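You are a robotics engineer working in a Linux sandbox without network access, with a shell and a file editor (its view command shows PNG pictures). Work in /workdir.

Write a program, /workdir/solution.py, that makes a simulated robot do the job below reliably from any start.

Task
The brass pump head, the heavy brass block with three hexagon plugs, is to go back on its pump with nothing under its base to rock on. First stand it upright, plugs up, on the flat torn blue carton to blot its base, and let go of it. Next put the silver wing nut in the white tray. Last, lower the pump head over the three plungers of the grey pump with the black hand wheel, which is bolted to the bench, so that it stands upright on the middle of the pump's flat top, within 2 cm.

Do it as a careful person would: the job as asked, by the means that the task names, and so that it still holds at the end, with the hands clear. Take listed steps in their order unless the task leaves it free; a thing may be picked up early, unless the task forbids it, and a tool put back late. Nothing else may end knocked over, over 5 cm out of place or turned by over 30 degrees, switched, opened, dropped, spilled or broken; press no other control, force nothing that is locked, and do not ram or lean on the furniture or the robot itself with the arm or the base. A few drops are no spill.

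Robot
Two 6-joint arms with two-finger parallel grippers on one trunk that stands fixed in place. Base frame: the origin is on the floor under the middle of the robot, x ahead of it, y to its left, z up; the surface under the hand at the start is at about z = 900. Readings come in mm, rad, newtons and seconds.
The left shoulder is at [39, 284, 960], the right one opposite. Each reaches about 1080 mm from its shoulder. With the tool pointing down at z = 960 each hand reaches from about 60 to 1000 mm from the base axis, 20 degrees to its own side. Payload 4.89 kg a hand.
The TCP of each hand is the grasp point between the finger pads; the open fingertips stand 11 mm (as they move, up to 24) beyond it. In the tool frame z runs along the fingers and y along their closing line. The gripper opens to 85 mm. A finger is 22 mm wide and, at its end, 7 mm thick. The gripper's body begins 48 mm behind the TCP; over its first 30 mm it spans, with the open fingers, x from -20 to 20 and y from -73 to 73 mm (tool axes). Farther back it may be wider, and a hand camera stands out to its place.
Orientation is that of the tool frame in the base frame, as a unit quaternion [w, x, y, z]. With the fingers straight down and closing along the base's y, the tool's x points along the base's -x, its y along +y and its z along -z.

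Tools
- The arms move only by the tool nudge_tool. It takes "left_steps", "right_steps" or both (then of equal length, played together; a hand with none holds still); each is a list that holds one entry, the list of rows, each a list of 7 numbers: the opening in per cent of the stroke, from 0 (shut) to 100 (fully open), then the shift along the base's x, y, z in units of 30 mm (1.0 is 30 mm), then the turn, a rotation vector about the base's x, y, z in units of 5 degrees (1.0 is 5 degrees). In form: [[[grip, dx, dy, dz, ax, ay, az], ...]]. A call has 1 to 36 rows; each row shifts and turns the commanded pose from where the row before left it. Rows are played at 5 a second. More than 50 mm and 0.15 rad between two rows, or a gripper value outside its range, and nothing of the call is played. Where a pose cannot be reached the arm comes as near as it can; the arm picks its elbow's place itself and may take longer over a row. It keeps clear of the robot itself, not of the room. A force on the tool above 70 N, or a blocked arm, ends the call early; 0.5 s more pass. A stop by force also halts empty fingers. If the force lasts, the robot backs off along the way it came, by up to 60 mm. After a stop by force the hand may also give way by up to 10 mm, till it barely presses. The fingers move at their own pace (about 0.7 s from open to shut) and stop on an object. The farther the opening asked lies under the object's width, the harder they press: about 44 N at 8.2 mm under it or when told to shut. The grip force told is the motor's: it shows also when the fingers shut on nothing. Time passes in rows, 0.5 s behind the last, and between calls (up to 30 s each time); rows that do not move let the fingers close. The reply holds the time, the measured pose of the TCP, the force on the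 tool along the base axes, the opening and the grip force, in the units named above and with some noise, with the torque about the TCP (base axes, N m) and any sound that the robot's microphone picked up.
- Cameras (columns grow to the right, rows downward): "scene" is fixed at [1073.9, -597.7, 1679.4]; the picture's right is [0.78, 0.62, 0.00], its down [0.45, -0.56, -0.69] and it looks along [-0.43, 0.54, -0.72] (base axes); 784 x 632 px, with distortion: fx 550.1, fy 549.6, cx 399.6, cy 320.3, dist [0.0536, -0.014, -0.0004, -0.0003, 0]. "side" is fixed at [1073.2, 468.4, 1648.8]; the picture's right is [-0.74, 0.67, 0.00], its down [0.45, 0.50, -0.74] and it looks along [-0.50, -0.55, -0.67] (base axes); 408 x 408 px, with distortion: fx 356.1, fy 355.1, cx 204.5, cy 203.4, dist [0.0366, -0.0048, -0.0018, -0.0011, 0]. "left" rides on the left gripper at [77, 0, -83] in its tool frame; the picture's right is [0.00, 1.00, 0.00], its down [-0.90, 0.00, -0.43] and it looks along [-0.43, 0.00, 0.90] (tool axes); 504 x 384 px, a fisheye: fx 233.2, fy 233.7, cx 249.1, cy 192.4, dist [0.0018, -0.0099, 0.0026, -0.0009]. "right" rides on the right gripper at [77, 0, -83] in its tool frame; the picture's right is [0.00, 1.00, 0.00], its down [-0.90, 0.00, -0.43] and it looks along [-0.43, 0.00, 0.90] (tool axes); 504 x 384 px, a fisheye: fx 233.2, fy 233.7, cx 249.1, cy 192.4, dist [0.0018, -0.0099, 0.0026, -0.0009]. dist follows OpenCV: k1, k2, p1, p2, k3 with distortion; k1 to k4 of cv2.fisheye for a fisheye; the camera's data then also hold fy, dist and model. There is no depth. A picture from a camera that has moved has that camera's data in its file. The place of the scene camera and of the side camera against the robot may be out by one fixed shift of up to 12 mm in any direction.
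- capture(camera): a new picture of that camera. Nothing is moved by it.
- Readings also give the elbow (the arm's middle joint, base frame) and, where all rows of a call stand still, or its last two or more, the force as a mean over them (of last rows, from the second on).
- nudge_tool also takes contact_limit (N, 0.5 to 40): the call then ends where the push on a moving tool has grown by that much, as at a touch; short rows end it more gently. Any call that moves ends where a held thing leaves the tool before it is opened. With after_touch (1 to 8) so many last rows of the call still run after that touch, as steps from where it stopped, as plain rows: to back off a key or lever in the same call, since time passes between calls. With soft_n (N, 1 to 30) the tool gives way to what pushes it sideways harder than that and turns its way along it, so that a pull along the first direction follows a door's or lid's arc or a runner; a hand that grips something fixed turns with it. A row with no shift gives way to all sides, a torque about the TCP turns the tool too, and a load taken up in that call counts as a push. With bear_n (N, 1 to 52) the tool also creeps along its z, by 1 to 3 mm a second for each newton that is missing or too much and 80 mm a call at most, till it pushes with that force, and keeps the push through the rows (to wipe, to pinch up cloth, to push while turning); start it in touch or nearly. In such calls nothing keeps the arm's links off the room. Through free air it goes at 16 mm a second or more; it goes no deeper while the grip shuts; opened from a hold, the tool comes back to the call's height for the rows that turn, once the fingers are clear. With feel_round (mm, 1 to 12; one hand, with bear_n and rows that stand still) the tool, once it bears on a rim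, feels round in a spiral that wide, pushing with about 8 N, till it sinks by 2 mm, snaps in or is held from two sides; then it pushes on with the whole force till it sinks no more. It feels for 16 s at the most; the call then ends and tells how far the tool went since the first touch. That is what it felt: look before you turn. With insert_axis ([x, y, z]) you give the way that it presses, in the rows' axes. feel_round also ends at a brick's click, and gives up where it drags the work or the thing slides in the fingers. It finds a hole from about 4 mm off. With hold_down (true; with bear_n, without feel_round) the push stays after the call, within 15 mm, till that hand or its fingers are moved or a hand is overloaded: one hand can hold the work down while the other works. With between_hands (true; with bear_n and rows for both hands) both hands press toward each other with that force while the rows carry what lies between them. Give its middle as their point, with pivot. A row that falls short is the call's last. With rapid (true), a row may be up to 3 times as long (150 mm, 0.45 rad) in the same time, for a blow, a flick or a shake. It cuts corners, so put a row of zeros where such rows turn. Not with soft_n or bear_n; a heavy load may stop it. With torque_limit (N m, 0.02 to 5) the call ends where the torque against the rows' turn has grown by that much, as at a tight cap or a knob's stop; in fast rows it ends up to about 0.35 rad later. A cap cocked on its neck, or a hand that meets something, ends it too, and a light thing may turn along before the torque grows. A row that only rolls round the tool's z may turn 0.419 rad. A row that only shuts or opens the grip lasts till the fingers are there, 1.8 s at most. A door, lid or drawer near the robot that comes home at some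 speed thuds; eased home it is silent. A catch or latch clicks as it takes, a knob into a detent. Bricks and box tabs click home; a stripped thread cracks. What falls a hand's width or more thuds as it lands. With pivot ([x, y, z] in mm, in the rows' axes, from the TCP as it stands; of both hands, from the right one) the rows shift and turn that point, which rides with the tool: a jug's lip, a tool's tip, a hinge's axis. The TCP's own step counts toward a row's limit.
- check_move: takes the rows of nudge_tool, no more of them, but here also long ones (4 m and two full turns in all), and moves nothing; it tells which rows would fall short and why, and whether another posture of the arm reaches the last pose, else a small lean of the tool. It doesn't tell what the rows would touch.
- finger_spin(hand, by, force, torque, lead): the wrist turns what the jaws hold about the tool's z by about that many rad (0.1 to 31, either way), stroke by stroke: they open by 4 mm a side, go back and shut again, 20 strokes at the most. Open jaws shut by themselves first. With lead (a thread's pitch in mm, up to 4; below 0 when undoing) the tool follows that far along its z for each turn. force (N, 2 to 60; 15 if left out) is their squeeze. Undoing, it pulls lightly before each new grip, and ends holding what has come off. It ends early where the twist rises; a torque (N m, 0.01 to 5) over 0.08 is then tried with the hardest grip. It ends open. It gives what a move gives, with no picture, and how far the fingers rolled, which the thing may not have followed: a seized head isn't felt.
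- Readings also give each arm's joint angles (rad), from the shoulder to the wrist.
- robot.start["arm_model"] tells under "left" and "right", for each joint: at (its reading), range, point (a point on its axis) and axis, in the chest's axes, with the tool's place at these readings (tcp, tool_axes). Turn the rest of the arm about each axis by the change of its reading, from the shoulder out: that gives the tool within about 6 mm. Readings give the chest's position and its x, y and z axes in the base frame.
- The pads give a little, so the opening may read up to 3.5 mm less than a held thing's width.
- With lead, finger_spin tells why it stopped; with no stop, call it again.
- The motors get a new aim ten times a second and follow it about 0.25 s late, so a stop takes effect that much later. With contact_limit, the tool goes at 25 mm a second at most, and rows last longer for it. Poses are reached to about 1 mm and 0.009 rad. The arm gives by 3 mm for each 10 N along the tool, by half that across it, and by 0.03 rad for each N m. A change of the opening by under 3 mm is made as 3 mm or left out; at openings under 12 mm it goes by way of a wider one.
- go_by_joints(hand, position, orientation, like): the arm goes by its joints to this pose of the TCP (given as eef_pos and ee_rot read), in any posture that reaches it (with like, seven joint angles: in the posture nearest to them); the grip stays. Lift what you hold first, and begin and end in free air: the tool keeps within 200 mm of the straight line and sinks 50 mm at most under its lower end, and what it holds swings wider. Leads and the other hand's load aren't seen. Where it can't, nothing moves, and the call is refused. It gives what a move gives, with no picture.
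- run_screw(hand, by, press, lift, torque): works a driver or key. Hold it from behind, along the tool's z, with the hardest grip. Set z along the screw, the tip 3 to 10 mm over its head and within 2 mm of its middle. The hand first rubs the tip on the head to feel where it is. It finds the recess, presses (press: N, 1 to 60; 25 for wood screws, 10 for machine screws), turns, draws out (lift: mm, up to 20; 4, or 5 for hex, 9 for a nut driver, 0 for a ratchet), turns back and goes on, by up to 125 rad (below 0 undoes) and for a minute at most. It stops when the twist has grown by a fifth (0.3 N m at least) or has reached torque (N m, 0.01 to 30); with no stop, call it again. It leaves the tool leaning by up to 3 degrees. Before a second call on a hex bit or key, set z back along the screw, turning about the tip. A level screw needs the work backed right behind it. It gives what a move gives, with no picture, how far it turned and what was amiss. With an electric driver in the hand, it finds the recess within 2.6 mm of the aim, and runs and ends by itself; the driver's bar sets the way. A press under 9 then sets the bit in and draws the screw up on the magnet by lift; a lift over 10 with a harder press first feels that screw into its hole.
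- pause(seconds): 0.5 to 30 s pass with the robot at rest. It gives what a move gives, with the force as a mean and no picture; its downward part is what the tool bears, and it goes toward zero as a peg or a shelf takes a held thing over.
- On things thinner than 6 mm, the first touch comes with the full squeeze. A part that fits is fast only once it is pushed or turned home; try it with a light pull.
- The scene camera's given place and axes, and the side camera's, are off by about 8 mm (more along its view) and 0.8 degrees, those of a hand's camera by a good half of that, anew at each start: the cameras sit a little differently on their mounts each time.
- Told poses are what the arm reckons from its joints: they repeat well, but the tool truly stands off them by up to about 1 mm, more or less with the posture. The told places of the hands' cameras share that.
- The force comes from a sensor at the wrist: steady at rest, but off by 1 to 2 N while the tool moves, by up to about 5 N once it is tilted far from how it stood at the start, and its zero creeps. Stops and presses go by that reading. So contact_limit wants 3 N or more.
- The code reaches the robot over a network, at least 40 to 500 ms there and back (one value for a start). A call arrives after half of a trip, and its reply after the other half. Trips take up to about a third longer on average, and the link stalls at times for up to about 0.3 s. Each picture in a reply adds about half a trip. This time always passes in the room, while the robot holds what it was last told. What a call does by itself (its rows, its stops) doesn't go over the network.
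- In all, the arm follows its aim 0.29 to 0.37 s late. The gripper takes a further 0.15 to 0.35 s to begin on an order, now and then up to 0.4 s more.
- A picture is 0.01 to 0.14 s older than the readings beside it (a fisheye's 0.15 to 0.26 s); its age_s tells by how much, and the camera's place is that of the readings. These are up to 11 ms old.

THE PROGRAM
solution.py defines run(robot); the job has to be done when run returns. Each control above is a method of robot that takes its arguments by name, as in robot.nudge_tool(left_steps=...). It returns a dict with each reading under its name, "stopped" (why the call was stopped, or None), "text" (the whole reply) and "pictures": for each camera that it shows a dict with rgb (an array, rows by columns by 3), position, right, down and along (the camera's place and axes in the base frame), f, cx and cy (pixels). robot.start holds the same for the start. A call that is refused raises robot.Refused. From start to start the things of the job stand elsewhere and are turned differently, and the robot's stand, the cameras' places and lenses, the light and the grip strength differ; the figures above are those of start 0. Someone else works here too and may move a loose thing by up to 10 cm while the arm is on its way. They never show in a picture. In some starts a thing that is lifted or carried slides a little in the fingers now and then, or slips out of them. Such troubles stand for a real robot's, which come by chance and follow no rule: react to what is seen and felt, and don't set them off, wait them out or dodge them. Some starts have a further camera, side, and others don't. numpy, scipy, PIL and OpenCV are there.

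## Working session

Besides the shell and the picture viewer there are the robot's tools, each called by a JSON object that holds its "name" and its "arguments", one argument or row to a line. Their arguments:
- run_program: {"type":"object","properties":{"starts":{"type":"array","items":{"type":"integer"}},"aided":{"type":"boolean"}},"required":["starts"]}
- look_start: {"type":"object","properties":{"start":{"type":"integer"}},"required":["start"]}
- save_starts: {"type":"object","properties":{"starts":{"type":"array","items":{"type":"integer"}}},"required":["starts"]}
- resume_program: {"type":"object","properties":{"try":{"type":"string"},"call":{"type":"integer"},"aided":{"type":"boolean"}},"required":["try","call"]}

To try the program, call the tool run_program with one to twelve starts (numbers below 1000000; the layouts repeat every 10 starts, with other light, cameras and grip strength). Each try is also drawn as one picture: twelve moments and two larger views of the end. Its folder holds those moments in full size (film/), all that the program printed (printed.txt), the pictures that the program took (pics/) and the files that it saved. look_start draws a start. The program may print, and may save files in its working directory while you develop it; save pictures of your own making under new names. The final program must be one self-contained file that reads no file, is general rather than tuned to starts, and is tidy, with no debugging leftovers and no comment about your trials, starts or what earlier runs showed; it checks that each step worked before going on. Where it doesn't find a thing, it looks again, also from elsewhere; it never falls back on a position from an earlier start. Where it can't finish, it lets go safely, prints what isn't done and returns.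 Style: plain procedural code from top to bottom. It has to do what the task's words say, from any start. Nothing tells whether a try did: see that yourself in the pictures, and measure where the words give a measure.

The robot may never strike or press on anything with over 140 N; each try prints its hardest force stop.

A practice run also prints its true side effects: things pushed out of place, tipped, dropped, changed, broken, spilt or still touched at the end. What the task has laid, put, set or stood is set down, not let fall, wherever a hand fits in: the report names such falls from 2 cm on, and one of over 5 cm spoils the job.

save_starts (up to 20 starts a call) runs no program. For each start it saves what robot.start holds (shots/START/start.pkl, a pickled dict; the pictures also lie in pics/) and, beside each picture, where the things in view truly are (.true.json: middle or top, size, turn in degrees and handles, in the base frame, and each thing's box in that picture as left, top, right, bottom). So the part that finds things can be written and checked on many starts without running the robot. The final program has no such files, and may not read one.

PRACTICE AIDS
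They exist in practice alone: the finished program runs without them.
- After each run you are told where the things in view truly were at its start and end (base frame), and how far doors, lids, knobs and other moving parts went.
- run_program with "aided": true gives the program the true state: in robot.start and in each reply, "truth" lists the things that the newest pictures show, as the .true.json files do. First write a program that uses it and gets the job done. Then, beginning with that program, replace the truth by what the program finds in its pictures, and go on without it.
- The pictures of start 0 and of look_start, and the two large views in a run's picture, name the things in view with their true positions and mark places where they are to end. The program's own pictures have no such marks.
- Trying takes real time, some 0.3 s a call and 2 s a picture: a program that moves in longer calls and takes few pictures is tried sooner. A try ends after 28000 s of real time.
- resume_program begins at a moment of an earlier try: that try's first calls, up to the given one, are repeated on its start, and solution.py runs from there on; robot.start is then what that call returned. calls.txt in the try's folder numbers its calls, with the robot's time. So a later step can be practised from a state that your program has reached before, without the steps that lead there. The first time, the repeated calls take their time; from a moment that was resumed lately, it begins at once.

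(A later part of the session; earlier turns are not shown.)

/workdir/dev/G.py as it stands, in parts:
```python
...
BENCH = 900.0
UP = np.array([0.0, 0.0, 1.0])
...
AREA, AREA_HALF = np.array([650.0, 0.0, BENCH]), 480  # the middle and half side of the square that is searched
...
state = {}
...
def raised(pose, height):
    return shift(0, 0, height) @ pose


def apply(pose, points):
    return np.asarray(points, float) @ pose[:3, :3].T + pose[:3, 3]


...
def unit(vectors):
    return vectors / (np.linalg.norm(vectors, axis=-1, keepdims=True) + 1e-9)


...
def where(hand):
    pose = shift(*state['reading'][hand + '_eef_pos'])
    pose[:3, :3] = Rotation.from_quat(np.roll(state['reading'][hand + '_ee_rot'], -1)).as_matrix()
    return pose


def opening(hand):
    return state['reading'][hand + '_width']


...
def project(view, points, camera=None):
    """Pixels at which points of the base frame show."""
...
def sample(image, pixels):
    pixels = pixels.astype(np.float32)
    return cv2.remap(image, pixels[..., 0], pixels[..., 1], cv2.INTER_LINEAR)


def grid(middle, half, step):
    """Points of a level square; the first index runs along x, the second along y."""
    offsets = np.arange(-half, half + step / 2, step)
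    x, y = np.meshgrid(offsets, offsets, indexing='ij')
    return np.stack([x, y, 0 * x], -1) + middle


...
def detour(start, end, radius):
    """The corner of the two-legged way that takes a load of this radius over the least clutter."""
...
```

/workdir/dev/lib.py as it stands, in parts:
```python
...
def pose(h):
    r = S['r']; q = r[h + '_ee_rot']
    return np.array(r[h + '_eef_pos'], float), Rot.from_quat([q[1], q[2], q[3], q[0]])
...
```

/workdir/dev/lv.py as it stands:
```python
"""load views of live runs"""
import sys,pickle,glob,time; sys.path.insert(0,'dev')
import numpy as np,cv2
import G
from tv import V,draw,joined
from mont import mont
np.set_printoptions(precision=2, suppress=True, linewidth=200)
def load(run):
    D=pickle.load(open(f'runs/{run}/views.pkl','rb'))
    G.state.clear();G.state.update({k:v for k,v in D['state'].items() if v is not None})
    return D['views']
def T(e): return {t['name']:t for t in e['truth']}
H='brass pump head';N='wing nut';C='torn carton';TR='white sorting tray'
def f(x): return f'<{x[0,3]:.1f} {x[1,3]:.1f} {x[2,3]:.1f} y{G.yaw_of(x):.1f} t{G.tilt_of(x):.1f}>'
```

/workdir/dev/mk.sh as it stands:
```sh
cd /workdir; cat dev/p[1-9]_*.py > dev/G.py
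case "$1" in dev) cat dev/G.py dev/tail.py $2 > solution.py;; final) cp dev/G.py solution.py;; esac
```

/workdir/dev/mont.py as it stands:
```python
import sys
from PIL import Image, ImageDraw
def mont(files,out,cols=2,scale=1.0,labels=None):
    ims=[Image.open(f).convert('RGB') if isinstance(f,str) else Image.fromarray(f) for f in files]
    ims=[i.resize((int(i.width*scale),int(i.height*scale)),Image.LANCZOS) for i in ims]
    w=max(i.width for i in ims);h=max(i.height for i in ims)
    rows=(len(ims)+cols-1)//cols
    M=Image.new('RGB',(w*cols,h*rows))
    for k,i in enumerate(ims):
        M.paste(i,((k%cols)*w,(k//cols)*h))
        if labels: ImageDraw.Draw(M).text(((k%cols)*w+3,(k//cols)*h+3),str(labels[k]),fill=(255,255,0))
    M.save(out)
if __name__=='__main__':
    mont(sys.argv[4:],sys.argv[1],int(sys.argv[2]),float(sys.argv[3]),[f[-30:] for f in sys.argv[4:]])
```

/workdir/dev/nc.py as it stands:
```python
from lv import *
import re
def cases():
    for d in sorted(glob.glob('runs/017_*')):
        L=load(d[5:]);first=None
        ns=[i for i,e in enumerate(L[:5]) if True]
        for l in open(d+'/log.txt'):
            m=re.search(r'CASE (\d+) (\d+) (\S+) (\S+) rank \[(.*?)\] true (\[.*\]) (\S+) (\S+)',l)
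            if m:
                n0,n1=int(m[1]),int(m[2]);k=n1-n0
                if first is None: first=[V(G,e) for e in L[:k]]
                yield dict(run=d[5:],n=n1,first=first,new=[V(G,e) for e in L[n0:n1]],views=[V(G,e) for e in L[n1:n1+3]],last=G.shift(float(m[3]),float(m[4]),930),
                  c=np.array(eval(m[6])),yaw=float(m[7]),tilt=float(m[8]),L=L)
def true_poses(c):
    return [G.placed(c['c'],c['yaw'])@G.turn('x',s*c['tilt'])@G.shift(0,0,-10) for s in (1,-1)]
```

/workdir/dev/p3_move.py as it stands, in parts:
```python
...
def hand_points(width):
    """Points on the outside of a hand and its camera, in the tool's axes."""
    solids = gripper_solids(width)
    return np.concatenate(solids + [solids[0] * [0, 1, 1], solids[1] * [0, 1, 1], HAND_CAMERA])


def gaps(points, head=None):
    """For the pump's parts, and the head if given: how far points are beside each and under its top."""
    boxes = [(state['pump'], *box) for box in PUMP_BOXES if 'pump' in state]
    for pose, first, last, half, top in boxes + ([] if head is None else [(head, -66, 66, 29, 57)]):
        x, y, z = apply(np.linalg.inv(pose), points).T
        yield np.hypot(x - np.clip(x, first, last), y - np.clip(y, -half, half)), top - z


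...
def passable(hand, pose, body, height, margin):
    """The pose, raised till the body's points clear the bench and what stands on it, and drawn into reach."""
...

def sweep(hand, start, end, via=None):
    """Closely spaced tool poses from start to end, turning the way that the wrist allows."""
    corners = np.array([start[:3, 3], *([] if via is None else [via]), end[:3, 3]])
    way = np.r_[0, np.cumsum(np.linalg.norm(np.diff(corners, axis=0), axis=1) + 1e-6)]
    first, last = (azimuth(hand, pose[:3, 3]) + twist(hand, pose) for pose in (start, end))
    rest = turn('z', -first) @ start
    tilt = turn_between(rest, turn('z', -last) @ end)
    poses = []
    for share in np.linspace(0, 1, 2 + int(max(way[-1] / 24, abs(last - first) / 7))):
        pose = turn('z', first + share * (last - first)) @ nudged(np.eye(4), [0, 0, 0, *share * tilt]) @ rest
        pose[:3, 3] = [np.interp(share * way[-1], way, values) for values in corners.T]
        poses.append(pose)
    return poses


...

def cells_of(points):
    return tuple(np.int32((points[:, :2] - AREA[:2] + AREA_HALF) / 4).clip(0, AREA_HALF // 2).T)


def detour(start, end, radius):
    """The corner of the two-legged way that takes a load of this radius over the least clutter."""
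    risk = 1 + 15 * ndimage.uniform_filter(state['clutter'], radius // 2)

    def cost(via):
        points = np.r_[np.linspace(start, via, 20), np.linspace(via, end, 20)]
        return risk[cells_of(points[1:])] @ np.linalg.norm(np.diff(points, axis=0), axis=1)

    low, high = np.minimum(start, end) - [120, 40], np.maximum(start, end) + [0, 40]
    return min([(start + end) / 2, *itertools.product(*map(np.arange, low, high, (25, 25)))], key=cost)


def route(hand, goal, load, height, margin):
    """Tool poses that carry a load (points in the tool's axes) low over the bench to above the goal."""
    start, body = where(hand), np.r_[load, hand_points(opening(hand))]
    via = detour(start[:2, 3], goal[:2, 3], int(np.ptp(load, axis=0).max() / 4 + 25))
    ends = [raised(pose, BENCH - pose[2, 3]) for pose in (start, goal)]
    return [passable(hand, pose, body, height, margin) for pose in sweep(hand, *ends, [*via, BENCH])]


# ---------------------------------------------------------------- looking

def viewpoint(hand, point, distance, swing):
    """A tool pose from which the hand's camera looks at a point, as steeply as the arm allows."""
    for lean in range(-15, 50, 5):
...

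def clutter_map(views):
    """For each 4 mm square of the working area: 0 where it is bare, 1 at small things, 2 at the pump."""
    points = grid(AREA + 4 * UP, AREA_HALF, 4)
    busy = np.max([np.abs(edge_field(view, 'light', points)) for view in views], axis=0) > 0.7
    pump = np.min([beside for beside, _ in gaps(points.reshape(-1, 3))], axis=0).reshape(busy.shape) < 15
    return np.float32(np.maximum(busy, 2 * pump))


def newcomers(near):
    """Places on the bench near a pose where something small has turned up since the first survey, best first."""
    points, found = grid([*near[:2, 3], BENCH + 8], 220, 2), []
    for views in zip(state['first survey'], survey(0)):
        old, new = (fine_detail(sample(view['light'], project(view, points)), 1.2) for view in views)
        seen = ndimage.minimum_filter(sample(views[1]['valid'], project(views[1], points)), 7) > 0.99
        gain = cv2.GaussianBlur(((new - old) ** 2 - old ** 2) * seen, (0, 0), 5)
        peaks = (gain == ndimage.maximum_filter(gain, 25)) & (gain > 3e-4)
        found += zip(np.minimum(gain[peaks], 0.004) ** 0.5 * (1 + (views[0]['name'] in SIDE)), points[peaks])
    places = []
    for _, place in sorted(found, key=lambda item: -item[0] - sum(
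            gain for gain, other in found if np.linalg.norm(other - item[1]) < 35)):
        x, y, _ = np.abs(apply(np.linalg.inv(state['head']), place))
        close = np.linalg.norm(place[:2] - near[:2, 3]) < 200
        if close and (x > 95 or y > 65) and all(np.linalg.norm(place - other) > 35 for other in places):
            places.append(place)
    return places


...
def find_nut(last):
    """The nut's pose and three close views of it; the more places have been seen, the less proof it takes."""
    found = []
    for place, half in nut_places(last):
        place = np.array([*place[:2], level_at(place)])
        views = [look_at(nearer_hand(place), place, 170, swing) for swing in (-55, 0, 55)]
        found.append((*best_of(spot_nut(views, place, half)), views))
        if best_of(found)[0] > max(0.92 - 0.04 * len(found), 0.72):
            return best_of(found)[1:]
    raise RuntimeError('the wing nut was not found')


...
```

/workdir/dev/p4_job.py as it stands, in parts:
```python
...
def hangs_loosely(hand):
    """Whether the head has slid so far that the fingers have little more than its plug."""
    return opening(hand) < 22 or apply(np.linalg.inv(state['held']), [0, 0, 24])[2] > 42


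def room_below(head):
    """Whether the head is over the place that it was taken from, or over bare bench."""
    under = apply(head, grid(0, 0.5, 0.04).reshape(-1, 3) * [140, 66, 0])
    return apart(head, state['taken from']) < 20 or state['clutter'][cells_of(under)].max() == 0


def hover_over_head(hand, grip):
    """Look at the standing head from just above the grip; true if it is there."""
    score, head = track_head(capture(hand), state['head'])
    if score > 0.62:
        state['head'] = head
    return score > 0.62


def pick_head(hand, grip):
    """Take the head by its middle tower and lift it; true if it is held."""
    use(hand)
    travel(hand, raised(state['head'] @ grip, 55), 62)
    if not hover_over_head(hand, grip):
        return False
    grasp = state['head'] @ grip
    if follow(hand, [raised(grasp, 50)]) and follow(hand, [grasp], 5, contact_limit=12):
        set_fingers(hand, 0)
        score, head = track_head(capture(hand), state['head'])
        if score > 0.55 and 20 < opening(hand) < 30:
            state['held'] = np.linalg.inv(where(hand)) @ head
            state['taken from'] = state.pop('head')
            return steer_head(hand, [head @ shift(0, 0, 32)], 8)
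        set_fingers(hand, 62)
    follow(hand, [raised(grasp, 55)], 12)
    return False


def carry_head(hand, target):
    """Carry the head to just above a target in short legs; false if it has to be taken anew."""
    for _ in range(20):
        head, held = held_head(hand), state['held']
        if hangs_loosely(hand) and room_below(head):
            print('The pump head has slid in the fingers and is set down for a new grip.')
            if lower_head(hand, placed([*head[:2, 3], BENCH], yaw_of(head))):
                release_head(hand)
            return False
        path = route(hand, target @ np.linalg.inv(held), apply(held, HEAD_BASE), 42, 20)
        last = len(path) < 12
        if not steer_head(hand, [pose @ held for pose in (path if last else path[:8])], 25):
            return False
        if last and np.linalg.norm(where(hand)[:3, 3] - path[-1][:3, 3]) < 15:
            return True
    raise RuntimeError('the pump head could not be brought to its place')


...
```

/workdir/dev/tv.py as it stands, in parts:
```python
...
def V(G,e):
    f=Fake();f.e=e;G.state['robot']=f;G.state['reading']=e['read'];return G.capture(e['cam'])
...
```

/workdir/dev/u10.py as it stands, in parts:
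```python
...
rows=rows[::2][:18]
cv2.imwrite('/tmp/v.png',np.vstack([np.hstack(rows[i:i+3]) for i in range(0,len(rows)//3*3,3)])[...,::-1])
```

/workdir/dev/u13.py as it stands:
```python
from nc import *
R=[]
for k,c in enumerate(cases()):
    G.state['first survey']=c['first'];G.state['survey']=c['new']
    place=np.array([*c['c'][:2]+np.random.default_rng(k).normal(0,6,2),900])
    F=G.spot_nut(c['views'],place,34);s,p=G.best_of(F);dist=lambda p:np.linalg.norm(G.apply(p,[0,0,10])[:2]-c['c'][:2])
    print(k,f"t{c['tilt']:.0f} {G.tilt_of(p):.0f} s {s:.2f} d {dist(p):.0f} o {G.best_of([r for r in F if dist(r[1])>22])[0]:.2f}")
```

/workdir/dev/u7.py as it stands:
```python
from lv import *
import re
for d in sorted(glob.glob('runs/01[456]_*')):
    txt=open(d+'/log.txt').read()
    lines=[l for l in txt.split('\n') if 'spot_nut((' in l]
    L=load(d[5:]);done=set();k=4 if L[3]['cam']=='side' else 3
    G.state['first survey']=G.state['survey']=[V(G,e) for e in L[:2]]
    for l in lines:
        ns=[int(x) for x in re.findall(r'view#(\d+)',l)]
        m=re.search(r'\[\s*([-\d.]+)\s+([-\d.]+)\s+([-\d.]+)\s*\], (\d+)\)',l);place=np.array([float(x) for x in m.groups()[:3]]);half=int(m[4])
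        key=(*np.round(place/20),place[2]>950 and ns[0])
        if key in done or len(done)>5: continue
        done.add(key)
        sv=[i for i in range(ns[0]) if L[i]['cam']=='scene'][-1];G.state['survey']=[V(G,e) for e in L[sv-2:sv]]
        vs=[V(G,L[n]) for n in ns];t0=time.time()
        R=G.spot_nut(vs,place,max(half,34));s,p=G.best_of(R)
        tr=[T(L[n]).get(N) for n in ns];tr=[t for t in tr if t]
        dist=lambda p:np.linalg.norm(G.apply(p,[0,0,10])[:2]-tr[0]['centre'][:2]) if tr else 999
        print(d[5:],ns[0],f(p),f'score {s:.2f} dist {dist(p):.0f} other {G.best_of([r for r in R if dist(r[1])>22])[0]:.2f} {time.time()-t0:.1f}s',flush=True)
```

```bash
cd /workdir && (python dev/u7.py | awk '{print $1,$2,$5,$9,$11,$13}' | paste - - - > /tmp/a.txt &
python dev/u13.py | paste - - - - ; wait); cat /tmp/a.txt
```

```text
0 t118 111 s 0.68 d 2 o 0.44	1 t90 114 s 0.71 d 2 o 0.37	2 t6 4 s 0.83 d 0 o 0.33	3 t90 91 s 0.79 d 3 o 0.26
4 t114 108 s 0.90 d 2 o 0.37	5 t0 3 s 1.06 d 1 o 0.35	6 t90 87 s 0.70 d 1 o 0.39	7 t122 112 s 0.82 d 2 o 0.44
8 t0 6 s 1.08 d 1 o 0.48	9 t90 91 s 0.71 d 1 o 0.56	10 t0 1 s 1.12 d 0 o 0.00	11 t0 3 s 1.08 d 1 o 0.43
12 t35 178 s 0.51 d 14 o 0.48	13 t0 1 s 0.97 d 1 o 0.07	14 t180 4 s 0.70 d 1 o 0.38	15 t0 4 s 1.02 d 1 o 0.56
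16 t90 85 s 0.71 d 2 o 0.70	17 t114 95 s 0.93 d 1 o 0.51	18 t0 2 s 1.08 d 1 o 0.00	19 t10 3 s 0.77 d 1 o 0.28
20 t114 87 s 0.85 d 0 o 0.21	21 t0 5 s 0.75 d 1 o 0.47	22 t180 8 s 0.72 d 26 o 0.72	23 t106 94 s 0.87 d 2 o 0.51
24 t0 7 s 0.98 d 2 o 0.00	25 t114 109 s 0.83 d 1 o 0.22	26 t114 96 s 0.91 d 2 o 0.33	27 t180 179 s 0.85 d 1 o 0.24
28 t114 89 s 0.85 d 2 o 0.53	29 t114 105 s 0.99 d 1 o 0.49	30 t114 108 s 0.85 d 1 o 0.58	31 t90 93 s 0.76 d 1 o 0.65
32 t0 4 s 1.19 d 0 o 0.49	33 t180 176 s 0.87 d 1 o 0.22	34 t180 178 s 0.80 d 1 o 0.16	35 t108 94 s 0.80 d 1 o 0.53
36 t180 177 s 0.70 d 1 o 0.23	37 t90 89 s 0.90 d 0 o 0.23	38 t114 91 s 0.77 d 2 o 0.36	39 t0 5 s 0.95 d 1 o 0.54
40 t90 93 s 0.79 d 3 o 0.41	41 t114 99 s 0.75 d 1 o 0.65	42 t0 2 s 0.89 d 1 o 0.58	43 t114 95 s 0.83 d 1 o 0.57
44 t114 110 s 0.86 d 1 o 0.41	45 t22 1 s 0.75 d 1 o 0.38	46 t0 6 s 1.08 d 1 o 0.48	47 t90 92 s 0.97 d 1 o 0.34
48 t114 89 s 0.74 d 1 o 0.35	49 t90 115 s 0.91 d 1 o 0.33	50 t104 99 s 0.87 d 1 o 0.27	51 t90 90 s 0.88 d 1 o 0.60
52 t0 2 s 1.00 d 1 o 0.44	53 t0 3 s 0.97 d 1 o 0.55		
014_start100 23 980.6 0.97 1 0.64	014_start101 22 980.2 0.95 1 0.57	014_start102 22 980.9 0.90 1 0.67
014_start103 23 979.7 0.91 1 0.64	014_start104 23 980.9 0.87 1 0.65	014_start105 23 980.4 0.96 0 0.64
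014_start106 22 981.0 0.85 1 0.62	014_start107 22 983.0 0.92 1 0.59	014_start108 22 978.9 0.94 0 0.62
014_start109 22 981.0 0.91 1 0.57	015_start120 23 981.1 0.94 1 0.60	015_start120 33 906.7 0.35 323 0.35
015_start120 40 910.0 0.61 339 0.61	015_start120 47 907.6 0.68 252 0.68	015_start120 54 909.8 0.56 222 0.56
015_start120 61 907.0 0.55 167 0.55	015_start121 22 980.4 0.85 0 0.64	015_start121 32 905.8 1.08 0 0.48
015_start122 23 981.3 0.94 1 0.62	015_start122 33 900.2 1.08 2 0.55	015_start122 40 900.0 1.09 1 0.20
015_start123 23 981.7 0.89 0 0.61	015_start123 33 899.4 1.16 0 0.00	015_start123 43 898.6 1.11 0 0.17
015_start123 53 898.2 1.04 2 0.29	015_start124 23 981.3 0.96 1 0.61	015_start124 33 905.2 0.77 1 0.39
015_start125 30 981.4 0.90 1 0.63	015_start125 40 904.3 0.87 0 0.65	016_start120 23 980.7 0.91 1 0.64
016_start120 29 980.6 0.87 0 0.59	016_start125 24 981.7 0.89 1 0.62	016_start125 34 907.8 0.70 3 0.58
016_start125 37 899.0 0.70 32 0.70	016_start125 48 904.3 0.44 347 0.44	016_start125 51 907.0 0.65 309 0.65
016_start125 58 907.8 0.68 398 0.68	016_start126 22 979.9 0.94 0 0.69	016_start126 28 980.9 0.94 1 0.68
016_start127 21 982.1 0.85 1 0.59	016_start127 27 1000.7 0.57 100 0.57	016_start127 34 899.8 1.19 0 0.32
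016_start128 22 979.1 0.97 1 0.67	016_start128 32 905.2 0.84 0 0.44	016_start129 22 980.6 0.97 0 0.58
016_start129 32 920.7 0.76 1 0.29	016_start129 35 920.6 0.85 1 0.53	016_start129 42 919.0 0.79 1 0.36
016_start129 45 919.9 0.86 1 0.53		
```

```bash
cd /workdir && sed -i 's/max(0.92 - 0.04 \* len(found), 0.72)/max(0.82 - 0.03 * len(found), 0.66)/' dev/p3_move.py && sh dev/mk.sh dev dev/inj.py && grep -n "0.82 - " solution.py
```

```text
830:        if best_of(found)[0] > max(0.82 - 0.03 * len(found), 0.66):
```

{"name": "run_program", "arguments": {
  "starts": [125,129,137,141],
  "aided": true
}}

```text
start 125: the program ran to its end; ended at 344 s after 138 calls; force stops 0; side effects: rusty bolt was pushed out of place; picture: runs/018_start125/film.png
truly, at the start (base frame, mm): brass pump head middle [450.0, 100.0, 924.0], turned -90.0 degrees; torn carton middle [858.0, -383.0, 907.0], turned -156.0 degrees; wing nut middle [699.0, 57.0, 992.0], turned -90.0 degrees; white sorting tray middle [424.0, -339.0, 909.0], turned 113.0 degrees; pump deck top [690.0, 110.0, 982.0], turned -90.0 degrees; valve plug middle [450.0, 130.0, 951.0], turned -90.0 degrees; valve plug middle [450.0, 100.0, 951.0], turned -90.0 degrees; valve plug middle [450.0, 70.0, 951.0], turned -90.0 degrees; left pump plunger middle [690.0, 140.0, 987.0], slid to -0.0 (shut -4.0, open 4.0); middle pump plunger middle [690.0, 110.0, 991.0], slid to 3.5 (shut -4.0, open 4.0); worn oil seal middle [690.0, 140.0, 984.0], turned -90.0 degrees; worn oil seal middle [690.0, 110.0, 984.0], turned -40.0 degrees; worn oil seal middle [690.0, 80.0, 984.0], turned 10.0 degrees; right pump plunger middle [690.0, 80.0, 984.0], slid to -3.5 (shut -4.0, open 4.0); water seal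 middle [580.0, -331.0, 902.0], turned 10.0 degrees; scuffed brass spacer middle [602.0, -299.0, 904.0], turned -70.0 degrees
truly, at the end (base frame, mm): brass pump head middle [690.0, 110.0, 1006.0], turned -90.0 degrees; torn carton middle [859.0, -384.0, 907.0], turned -156.0 degrees; wing nut middle [426.0, -339.0, 914.0], turned -168.0 degrees; white sorting tray middle [424.0, -339.0, 909.0], turned 113.0 degrees; pump deck top [690.0, 110.0, 982.0], turned -90.0 degrees; shop rag middle [349.0, 629.0, 914.0], its own corners [[365.0, 695.0, 901.0], [387.0, 546.0, 903.0], [324.0, 562.0, 917.0], [323.0, 664.0, 901.0]], 42% lying open; seal carrier middle [650.0, -500.0, 906.0], turned -70.0 degrees; water seal middle [580.0, -331.0, 902.0], turned 10.0 degrees; water seal middle [599.0, -342.0, 902.0], turned -50.0 degrees; task lamp button middle [670.0, 705.0, 912.0], slid to -0.0 (shut 0.0, open 3.0); water seal middle [625.0, -353.0, 902.0], turned -90.0 degrees; steel dip cup middle [705.0, -650.0, 925.0], turned -90.0 degrees; nail brush middle [720.0, 510.0, 917.0], turned -80.0 degrees
truly, parts that move: left pump plunger slides from -4 (shut) to 4 (open) mm: -0 at the start, -0 to -0 on the way, -0 at the end; middle pump plunger slides from -4 (shut) to 4 (open) mm: 3.5 at the start, 3.5 to 3.5 on the way, 3.5 at the end; right pump plunger slides from -4 (shut) to 4 (open) mm: -3.5 at the start, -3.5 to -3.5 on the way, -3.5 at the end; pump hand wheel turns from 0 (shut) to 360 (open) degrees: 0 at the start, 0 to 0 on the way, 0 at the end; task lamp button slides from 0 (shut) to 3 (open) mm: -0 at the start, -0 to -0 on the way, -0 at the end; torn carton flap turns from 0 (shut) to 120 (open) degrees: -0 at the start, -6.1 to -0 on the way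, -6.1 at the end; top right spares cabinet drawer slides from 0 (shut) to 125 (open) mm: 0 at the start, 0 to 0 on the way, 0 at the end; middle right spares cabinet drawer slides from 0 (shut) to 125 (open) mm: 0 at the start, 0 to 0 on the way, 0 at the end
Done: blotting the pump head on the carton
The wing nut slipped out of the fingers.
Done: putting the wing nut in the tray
Done: seating the pump head on the pump

start 129: the program ran to its end; ended at 383 s after 144 calls; force stops 0; side effects: none; picture: runs/018_start129/film.png
truly, at the start (base frame, mm): brass pump head middle [550.0, 100.0, 924.0], turned -90.0 degrees; torn carton middle [878.0, -352.0, 907.0], turned -36.0 degrees; wing nut middle [799.0, 57.0, 992.0], turned -90.0 degrees; white sorting tray middle [588.0, -358.0, 909.0], turned 99.0 degrees; pump deck top [790.0, 110.0, 982.0], turned -90.0 degrees; valve plug middle [550.0, 130.0, 951.0], turned -90.0 degrees; valve plug middle [550.0, 100.0, 951.0], turned -90.0 degrees; valve plug middle [550.0, 70.0, 951.0], turned -90.0 degrees; large o-ring middle [669.0, -186.0, 901.0], turned 20.0 degrees; water seal middle [680.0, -331.0, 902.0], turned 10.0 degrees; large o-ring middle [677.0, -163.0, 902.0], turned -70.0 degrees; scuffed brass spacer middle [701.0, -300.0, 904.0], turned -70.0 degrees; large o-ring middle [686.0, -165.0, 901.0], turned 0.0 degrees; water seal middle [699.0, -342.0, 902.0], turned -50.0 degrees; oil seal middle [720.0, -273.0, 902.0], turned -90.0 degrees; back-up washer middle [721.0, -183.0, 901.0], turned -90.0 degrees
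truly, at the end (base frame, mm): brass pump head middle [790.0, 111.0, 1006.0], turned -90.0 degrees; torn carton middle [879.0, -351.0, 907.0], turned -36.0 degrees; wing nut middle [589.0, -359.0, 914.0], turned -173.0 degrees; white sorting tray middle [588.0, -358.0, 909.0], turned 99.0 degrees; pump deck top [790.0, 110.0, 982.0], turned -90.0 degrees; shop rag middle [449.0, 629.0, 914.0], its own corners [[465.0, 695.0, 901.0], [487.0, 546.0, 903.0], [424.0, 562.0, 917.0], [423.0, 664.0, 901.0]], 42% lying open
truly, parts that move: left pump plunger slides from -4 (shut) to 4 (open) mm: -0 at the start, -0 to -0 on the way, -0 at the end; middle pump plunger slides from -4 (shut) to 4 (open) mm: 3.5 at the start, 3.5 to 3.5 on the way, 3.5 at the end; pump hand wheel turns from 0 (shut) to 360 (open) degrees: 0 at the start, 0 to 0 on the way, 0 at the end; right pump plunger slides from -4 (shut) to 4 (open) mm: -3.5 at the start, -3.5 to -3.5 on the way, -3.5 at the end; torn carton flap turns from 0 (shut) to 120 (open) degrees: -0 at the start, -6.1 to -0 on the way, -6.1 at the end
Done: blotting the pump head on the carton
The wing nut slipped out of the fingers.
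The wing nut is not in the fingers.
Done: putting the wing nut in the tray
Done: seating the pump head on the pump

start 137: the program ran to its end; ended at 341 s after 126 calls; force stops 0; side effects: none; picture: runs/018_start137/film.png
truly, at the start (base frame, mm): brass pump head middle [450.0, 200.0, 924.0], turned -90.0 degrees; torn carton middle [859.0, 37.0, 907.0], turned 11.0 degrees; wing nut middle [686.0, 163.0, 992.0], turned -3.0 degrees; white sorting tray middle [361.0, -50.0, 909.0], turned -73.0 degrees; pump deck top [690.0, 210.0, 982.0], turned -90.0 degrees; valve plug middle [450.0, 230.0, 951.0], turned -90.0 degrees; valve plug middle [450.0, 200.0, 951.0], turned -90.0 degrees; valve plug middle [450.0, 170.0, 951.0], turned -90.0 degrees; large o-ring middle [569.0, -86.0, 901.0], turned 20.0 degrees; large o-ring middle [577.0, -63.0, 902.0], turned -70.0 degrees; left pump plunger middle [690.0, 240.0, 987.0], slid to -0.0 (shut -4.0, open 4.0); middle pump plunger middle [690.0, 210.0, 991.0], slid to 3.5 (shut -4.0, open 4.0); worn oil seal middle [690.0, 240.0, 984.0], turned -90.0 degrees; large o-ring middle [586.0, -65.0, 901.0], turned 0.0 degrees; worn oil seal middle [690.0, 210.0, 984.0], turned -40.0 degrees; worn oil seal middle [690.0, 180.0, 984.0], turned 10.0 degrees
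truly, at the end (base frame, mm): brass pump head middle [690.0, 210.0, 1006.0], turned -90.0 degrees; torn carton middle [858.0, 38.0, 907.0], turned 11.0 degrees; wing nut middle [361.0, -49.0, 914.0], turned 51.0 degrees; white sorting tray middle [361.0, -50.0, 909.0], turned -73.0 degrees; pump deck top [690.0, 210.0, 982.0], turned -90.0 degrees; shop rag middle [349.0, 729.0, 914.0], its own corners [[365.0, 795.0, 901.0], [387.0, 646.0, 903.0], [324.0, 662.0, 917.0], [323.0, 764.0, 901.0]], 42% lying open; steel dip cup middle [705.0, -550.0, 925.0], turned -90.0 degrees; seal carrier middle [650.0, -400.0, 906.0], turned -70.0 degrees; nail brush middle [720.0, 610.0, 917.0], turned -80.0 degrees
truly, parts that move: left pump plunger slides from -4 (shut) to 4 (open) mm: -0 at the start, -0 to -0 on the way, -0 at the end; middle pump plunger slides from -4 (shut) to 4 (open) mm: 3.5 at the start, 3.5 to 3.5 on the way, 3.5 at the end; right pump plunger slides from -4 (shut) to 4 (open) mm: -3.5 at the start, -3.5 to -3.5 on the way, -3.5 at the end; pump hand wheel turns from 0 (shut) to 360 (open) degrees: 0 at the start, 0 to 0 on the way, 0 at the end; torn carton flap turns from 0 (shut) to 120 (open) degrees: -0 at the start, -6.1 to -0 on the way, -6.1 at the end; top left spares cabinet drawer slides from 0 (shut) to 125 (open) mm: 0 at the start, 0 to 0 on the way, 0 at the end; middle left spares cabinet drawer slides from 0 (shut) to 125 (open) mm: 0 at the start, 0 to 0 on the way, 0 at the end; bottom left spares cabinet drawer slides from 0 (shut) to 125 (open) mm: 0 at the start, 0 to 0 on the way, 0 at the end
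Done: blotting the pump head on the carton
The wing nut slipped out of the fingers.
Done: putting the wing nut in the tray
Done: seating the pump head on the pump

start 141: the program ran to its end; ended at 310 s after 123 calls; force stops 0; side effects: none; picture: runs/018_start141/film.png
truly, at the start (base frame, mm): brass pump head middle [450.0, 150.0, 924.0], turned -90.0 degrees; torn carton middle [771.0, -218.0, 907.0], turned -49.0 degrees; wing nut middle [699.0, 107.0, 992.0], turned -90.0 degrees; white sorting tray middle [469.0, -294.0, 909.0], turned 144.0 degrees; pump deck top [690.0, 160.0, 982.0], turned -90.0 degrees; valve plug middle [450.0, 150.0, 951.0], turned -90.0 degrees; valve plug middle [450.0, 120.0, 951.0], turned -90.0 degrees; valve plug middle [450.0, 180.0, 951.0], turned -90.0 degrees; large o-ring middle [569.0, -136.0, 901.0], turned 20.0 degrees; large o-ring middle [577.0, -113.0, 902.0], turned -70.0 degrees; middle pump plunger middle [690.0, 160.0, 991.0], slid to 3.5 (shut -4.0, open 4.0); large o-ring middle [586.0, -115.0, 901.0], turned 0.0 degrees; left pump plunger middle [690.0, 190.0, 987.0], slid to -0.0 (shut -4.0, open 4.0); worn oil seal middle [690.0, 160.0, 984.0], turned -40.0 degrees; worn oil seal middle [690.0, 130.0, 984.0], turned 10.0 degrees; right pump plunger middle [690.0, 130.0, 984.0], slid to -3.5 (shut -4.0, open 4.0)
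truly, at the end (base frame, mm): brass pump head middle [690.0, 160.0, 1006.0], turned -90.0 degrees; torn carton middle [772.0, -217.0, 907.0], turned -49.0 degrees; wing nut middle [469.0, -293.0, 914.0], turned -163.0 degrees; white sorting tray middle [469.0, -294.0, 909.0], turned 144.0 degrees; pump deck top [690.0, 160.0, 982.0], turned -90.0 degrees; shop rag middle [349.0, 679.0, 914.0], its own corners [[365.0, 745.0, 901.0], [387.0, 596.0, 903.0], [324.0, 612.0, 917.0], [323.0, 714.0, 901.0]], 42% lying open; seal carrier middle [650.0, -450.0, 906.0], turned -70.0 degrees; steel dip cup middle [705.0, -600.0, 925.0], turned -90.0 degrees; nail brush middle [720.0, 560.0, 917.0], turned -80.0 degrees
truly, parts that move: middle pump plunger slides from -4 (shut) to 4 (open) mm: 3.5 at the start, 3.5 to 3.5 on the way, 3.5 at the end; left pump plunger slides from -4 (shut) to 4 (open) mm: -0 at the start, -0 to -0 on the way, -0 at the end; right pump plunger slides from -4 (shut) to 4 (open) mm: -3.5 at the start, -3.5 to -3.5 on the way, -3.5 at the end; torn carton flap turns from 0 (shut) to 120 (open) degrees: -0 at the start, -4.3 to -0 on the way, -4.2 at the end; pump hand wheel turns from 0 (shut) to 360 (open) degrees: 0 at the start, 0 to 0 on the way, 0 at the end
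Done: blotting the pump head on the carton
The wing nut slipped out of the fingers.
Done: putting the wing nut in the tray
Done: seating the pump head on the pump
```

```bash
cd /workdir && cat > dev/u14.py <<'EOF'
from lv import *
import re
ims=[]
for run in sys.argv[1:]:
    L=load(run);c=G.state['clutter']
    im=cv2.resize(np.uint8(255-np.dstack([c]*3)*100),None,fx=2,fy=2,interpolation=0)
    P=lambda p:(int((p[1]+480)/2),int((p[0]-170)/2))
    for l in open(f'runs/{run}/log.txt'):
        if 'detour(' in l:
            x=[float(v) for v in re.findall(r'-?\d+\.?\d*',l[7:])]
            a,b,via=x[0:2],x[2:4],x[5:7];col=(255,0,0) if x[4]<45 else (0,0,255)
            cv2.polylines(im,[np.int32([P(a),P(via),P(b)])],False,col,1)
    cv2.putText(im,run,(3,14),0,.5,(0,120,0),1);ims.append(im[:400,:420])
while len(ims)%4: ims.append(ims[0]*0)
cv2.imwrite('/tmp/v.png',np.vstack([np.hstack(ims[i:i+4]) for i in range(0,len(ims),4)])[...,::-1])
EOF
python dev/u14.py 018_start125 018_start129 018_start137 018_start141 016_start120 016_start126 016_start128 014_start104
```

```text
(no output)
```

View /tmp/v.png

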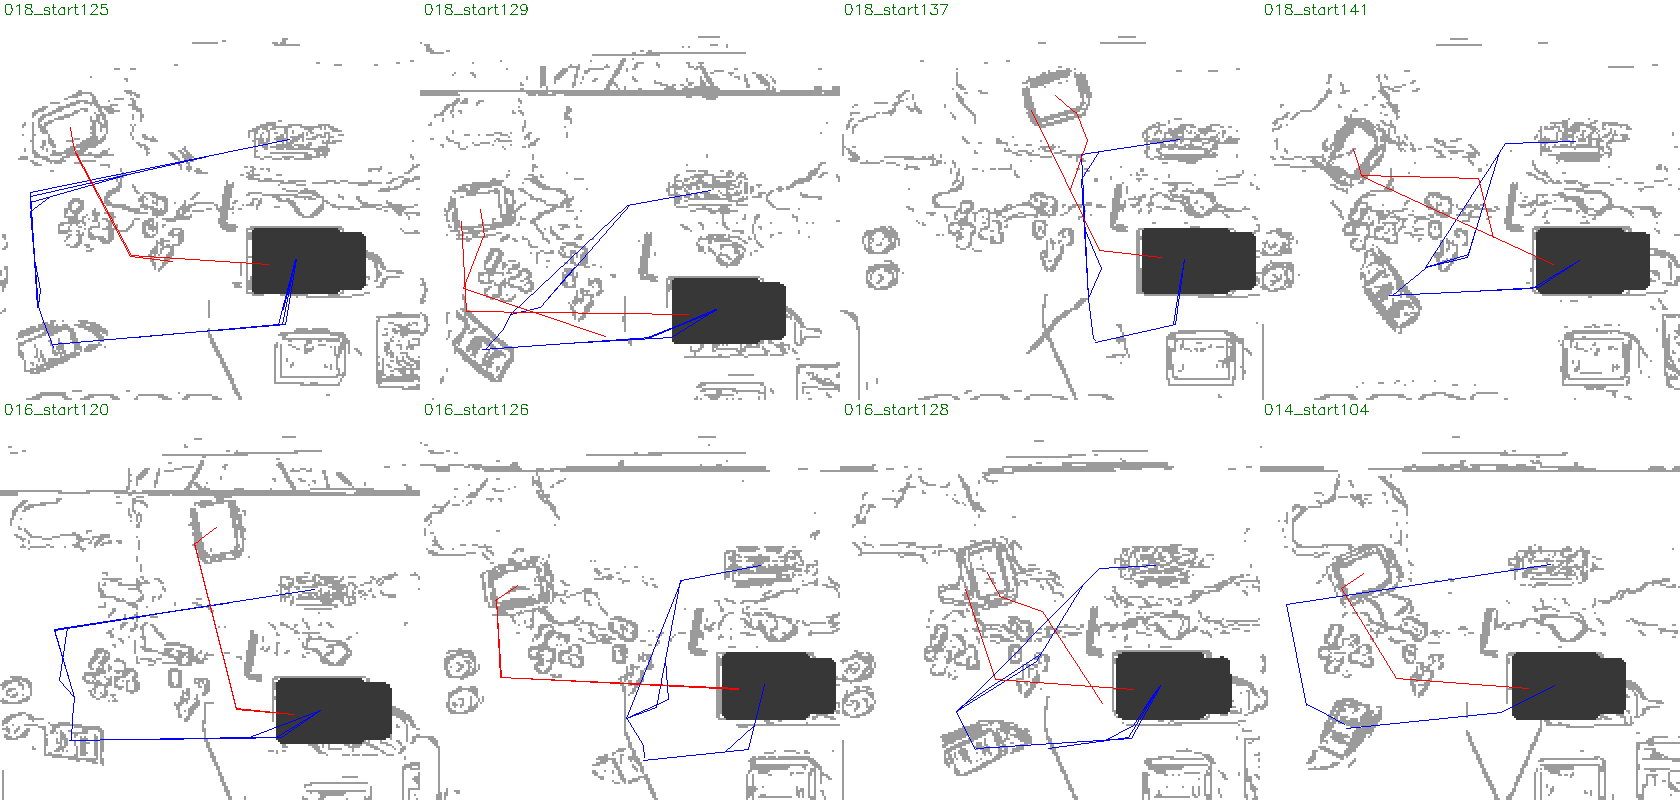

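```bash
cd /workdir && cat > dev/u15.py <<'EOF'
from lv import *
ims=[]
def cm(views):
    pts=G.grid(G.AREA+4*G.UP,G.AREA_HALF,2);out=[]
    for v in views:
        px=G.project(v,pts);flat=G.sample(v['light'],px)
        ok=G.ndimage.minimum_filter(G.sample(v['valid'],px),13)>.99
        med=G.ndimage.median_filter(flat,11)
        out.append(np.maximum(np.abs(flat-med)*ok,G.sample(v['brass'],px)*0))
    return np.max(out,0)
for run in sys.argv[1:]:
    L=load(run);vs=[V(G,e) for e in L[:2]];t=time.time();c=cm(vs);print(time.time()-t)
    im=np.uint8(255-np.dstack([(c>.3)*255,(c>.2)*255,(c>.12)*255]))
    cv2.putText(im,run,(3,14),0,.5,(0,120,0),1);ims.append(im[:400,:420])
cv2.imwrite('/tmp/v.png',np.vstack([np.hstack(ims[i:i+4]) for i in range(0,len(ims),4)])[...,::-1])
EOF
python dev/u15.py 018_start125 018_start129 018_start137 018_start141 016_start120 016_start126 016_start128 014_start104
```

```text
0.643909215927124
0.5705513954162598
0.5891494750976562
0.5829074382781982
0.5828835964202881
0.5857250690460205
0.5827889442443848
0.634791374206543
```

View /tmp/v.png

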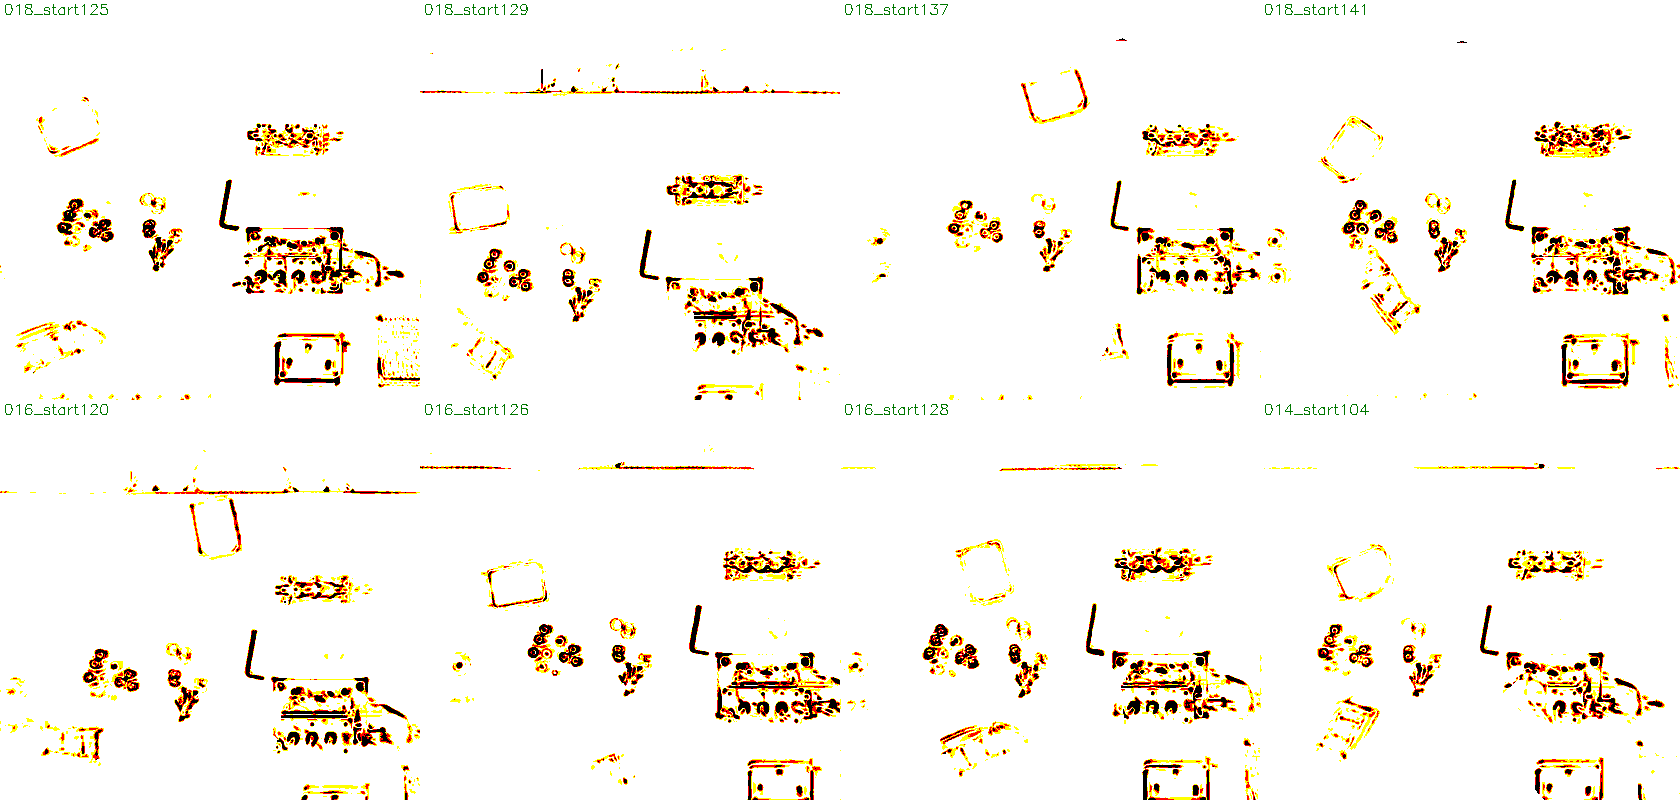

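```bash
cd /workdir && python - <<'EOF'
p='dev/p3_move.py';s=open(p).read()
a=s.index('def cells_of(');b=s.index("# ---------------------------------------------------------------- looking")
s=s[:a]+'''def cells_of(points):
    return tuple(np.moveaxis(np.int32((points[..., :2] - AREA[:2] + AREA_HALF) / 4).clip(0, AREA_HALF // 2), -1, 0))


def detour(start, end, radius):
    """The level corners of the way that takes a load of this radius over the least clutter."""
    risk = 1 + 30 * ndimage.gaussian_filter(state['clutter'], radius / 7)
    aside = np.arange(-240, 241, 10)[:, None] * unit(end - start) @ [[0, 1], [-1, 0]]
    bounds = np.minimum(start, end) - [110, 40], np.maximum(start, end) + [20, 40]
    stages = np.linspace(start, end, 2 + int(np.linalg.norm(end - start) / 50))[1:-1]
    costs, ways = np.zeros(1), start[None, None]
    for choices in [np.clip(stage + aside, *bounds) for stage in stages] + [end[None]]:
        legs = np.linspace(ways[:, -1, None], choices[None], 9)
        totals = costs[:, None] + risk[cells_of(legs)].mean(0) * np.linalg.norm(legs[-1] - legs[0], axis=-1)
        costs, ways = totals.min(0), np.concatenate([ways[totals.argmin(0)], choices[:, None]], 1)
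    return ways[0, 1:-1]


def route(hand, goal, load, height, margin):
    """Tool poses that carry a load (points in the tool's axes) low over the bench to above the goal."""
    start, body = where(hand), np.r_[load, hand_points(opening(hand))]
    corners = detour(start[:2, 3], goal[:2, 3], np.ptp(load, axis=0).max() / 4 + 25)
    ends = [raised(pose, BENCH - pose[2, 3]) for pose in (start, goal)]
    poses = sweep(hand, *ends, [(x, y, BENCH) for x, y in corners])
    return [passable(hand, pose, body, height, margin) for pose in poses]


'''+s[b:]
s=s.replace('''def sweep(hand, start, end, via=None):''','''def sweep(hand, start, end, via=()):''').replace("*([] if via is None else [via])","*via")
a=s.index('def clutter_map(');b=s.index("def newcomers(")
s=s[:a]+'''def clutter_map(views):
    """For each 4 mm square of the working area: 0 where it is bare, 1 at small things, 2 at the pump."""
    points, busy = grid(AREA + 4 * UP, AREA_HALF, 2), False
    for view in views:
        light, seen = (sample(view[layer], project(view, points)) for layer in ('light', 'valid'))
        busy |= (np.abs(light - ndimage.median_filter(light, 11)) > 0.13) & (ndimage.minimum_filter(seen, 13) > 0.99)
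    pump = np.min([beside for beside, _ in gaps(points.reshape(-1, 3))], axis=0).reshape(busy.shape) < 15
    return np.float32(np.maximum(ndimage.maximum_filter(busy, 5), 2 * pump))[::2, ::2]


'''+s[b:]
open(p,'w').write(s)
EOF
sh dev/mk.sh x; cat > dev/u14.py <<'EOF'
from lv import *
import re
ims=[]
for run in sys.argv[1:]:
    L=load(run);c=G.state['clutter']=G.clutter_map([V(G,e) for e in L[:2]])
    im=cv2.resize(np.uint8(255-np.dstack([c]*3)*100),None,fx=2,fy=2,interpolation=0)
    P=lambda p:(int((p[1]+480)/2),int((p[0]-170)/2))
    tr={}
    for e in L[:4]: tr.update(T(e))
    pump=G.state['pump'][:2,3];head=pump+[-240,-10];car=G.state['carton'][:2,3];tray=G.state['tray'][:2,3]
    for a,b,r,col in ((head,car,57,(0,0,255)),(car,pump,57,(0,160,0)),(pump+[9,-53],tray,34,(255,0,0))):
        t=time.time();via=G.detour(a,b,r)
        cv2.polylines(im,[np.int32([P(a),*map(P,via),P(b)])],False,col,1)
    cv2.putText(im,run,(3,14),0,.5,(0,120,0),1);ims.append(im[30:400,10:400])
while len(ims)%4: ims.append(ims[0]*0)
print(time.time()-t)
cv2.imwrite('/tmp/v.png',np.vstack([np.hstack(ims[i:i+4]) for i in range(0,len(ims),4)])[...,::-1])
EOF
python dev/u14.py 014_start101 014_start102 014_start103 014_start104 014_start105 014_start106 014_start107 014_start108 014_start109 016_start120 018_start129 018_start141
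```

```text
0.007200956344604492
```

View /tmp/v.png

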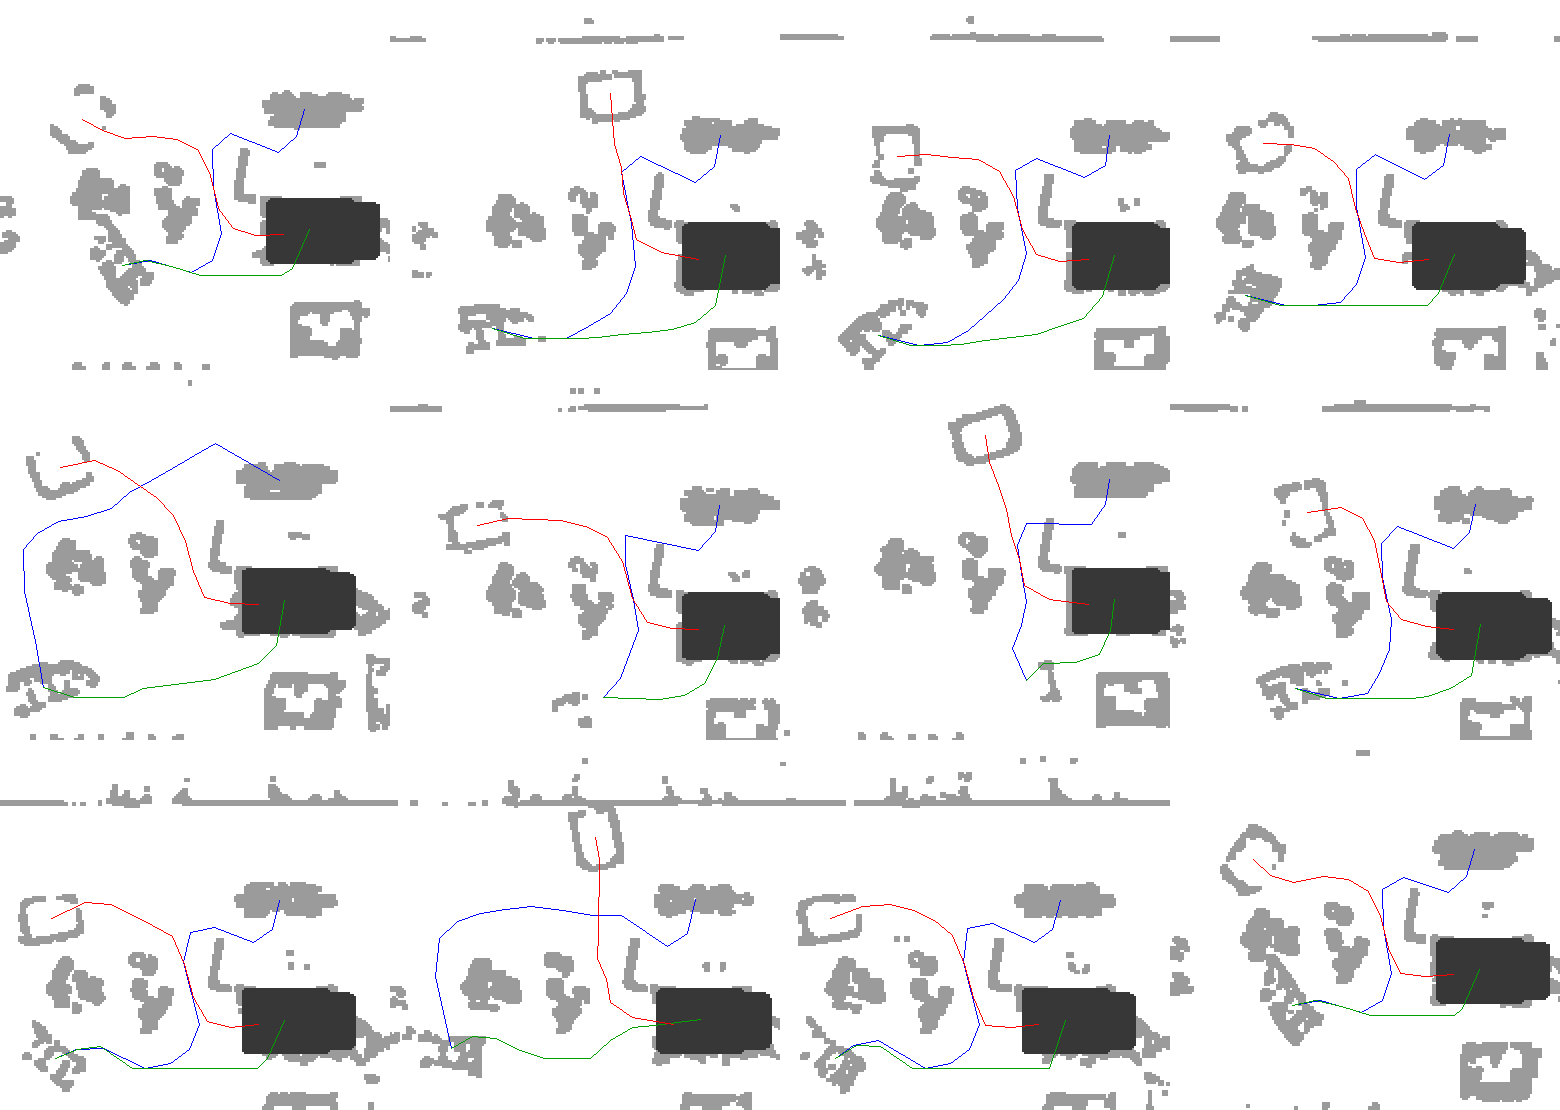

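```bash
cd /workdir && python - <<'EOF'
p='dev/p4_job.py';s=open(p).read()
a=s.index('def room_below(');b=s.index("def hover_over_head(")
s=s[:a]+'''def footprint(head, margin):
    """The squares of the clutter map under the head's base."""
    return cells_of(apply(head, grid(0, 0.5, 0.02) * [131 + 2 * margin, 57 + 2 * margin, 0]))


'''+s[b:]
s=s.replace('''            state['taken from'] = state.pop('head')
''','''            state['taken from'], vacated = state.pop('head'), footprint(head, 24)
            state['clutter'][vacated] *= state['clutter'][vacated] > 1
''')
s=s.replace("if hangs_loosely(hand) and room_below(head):","if hangs_loosely(hand) and not state['clutter'][footprint(head, 2)].any():")
open(p,'w').write(s)
EOF
sh dev/mk.sh dev
```

```text
(no output)
```

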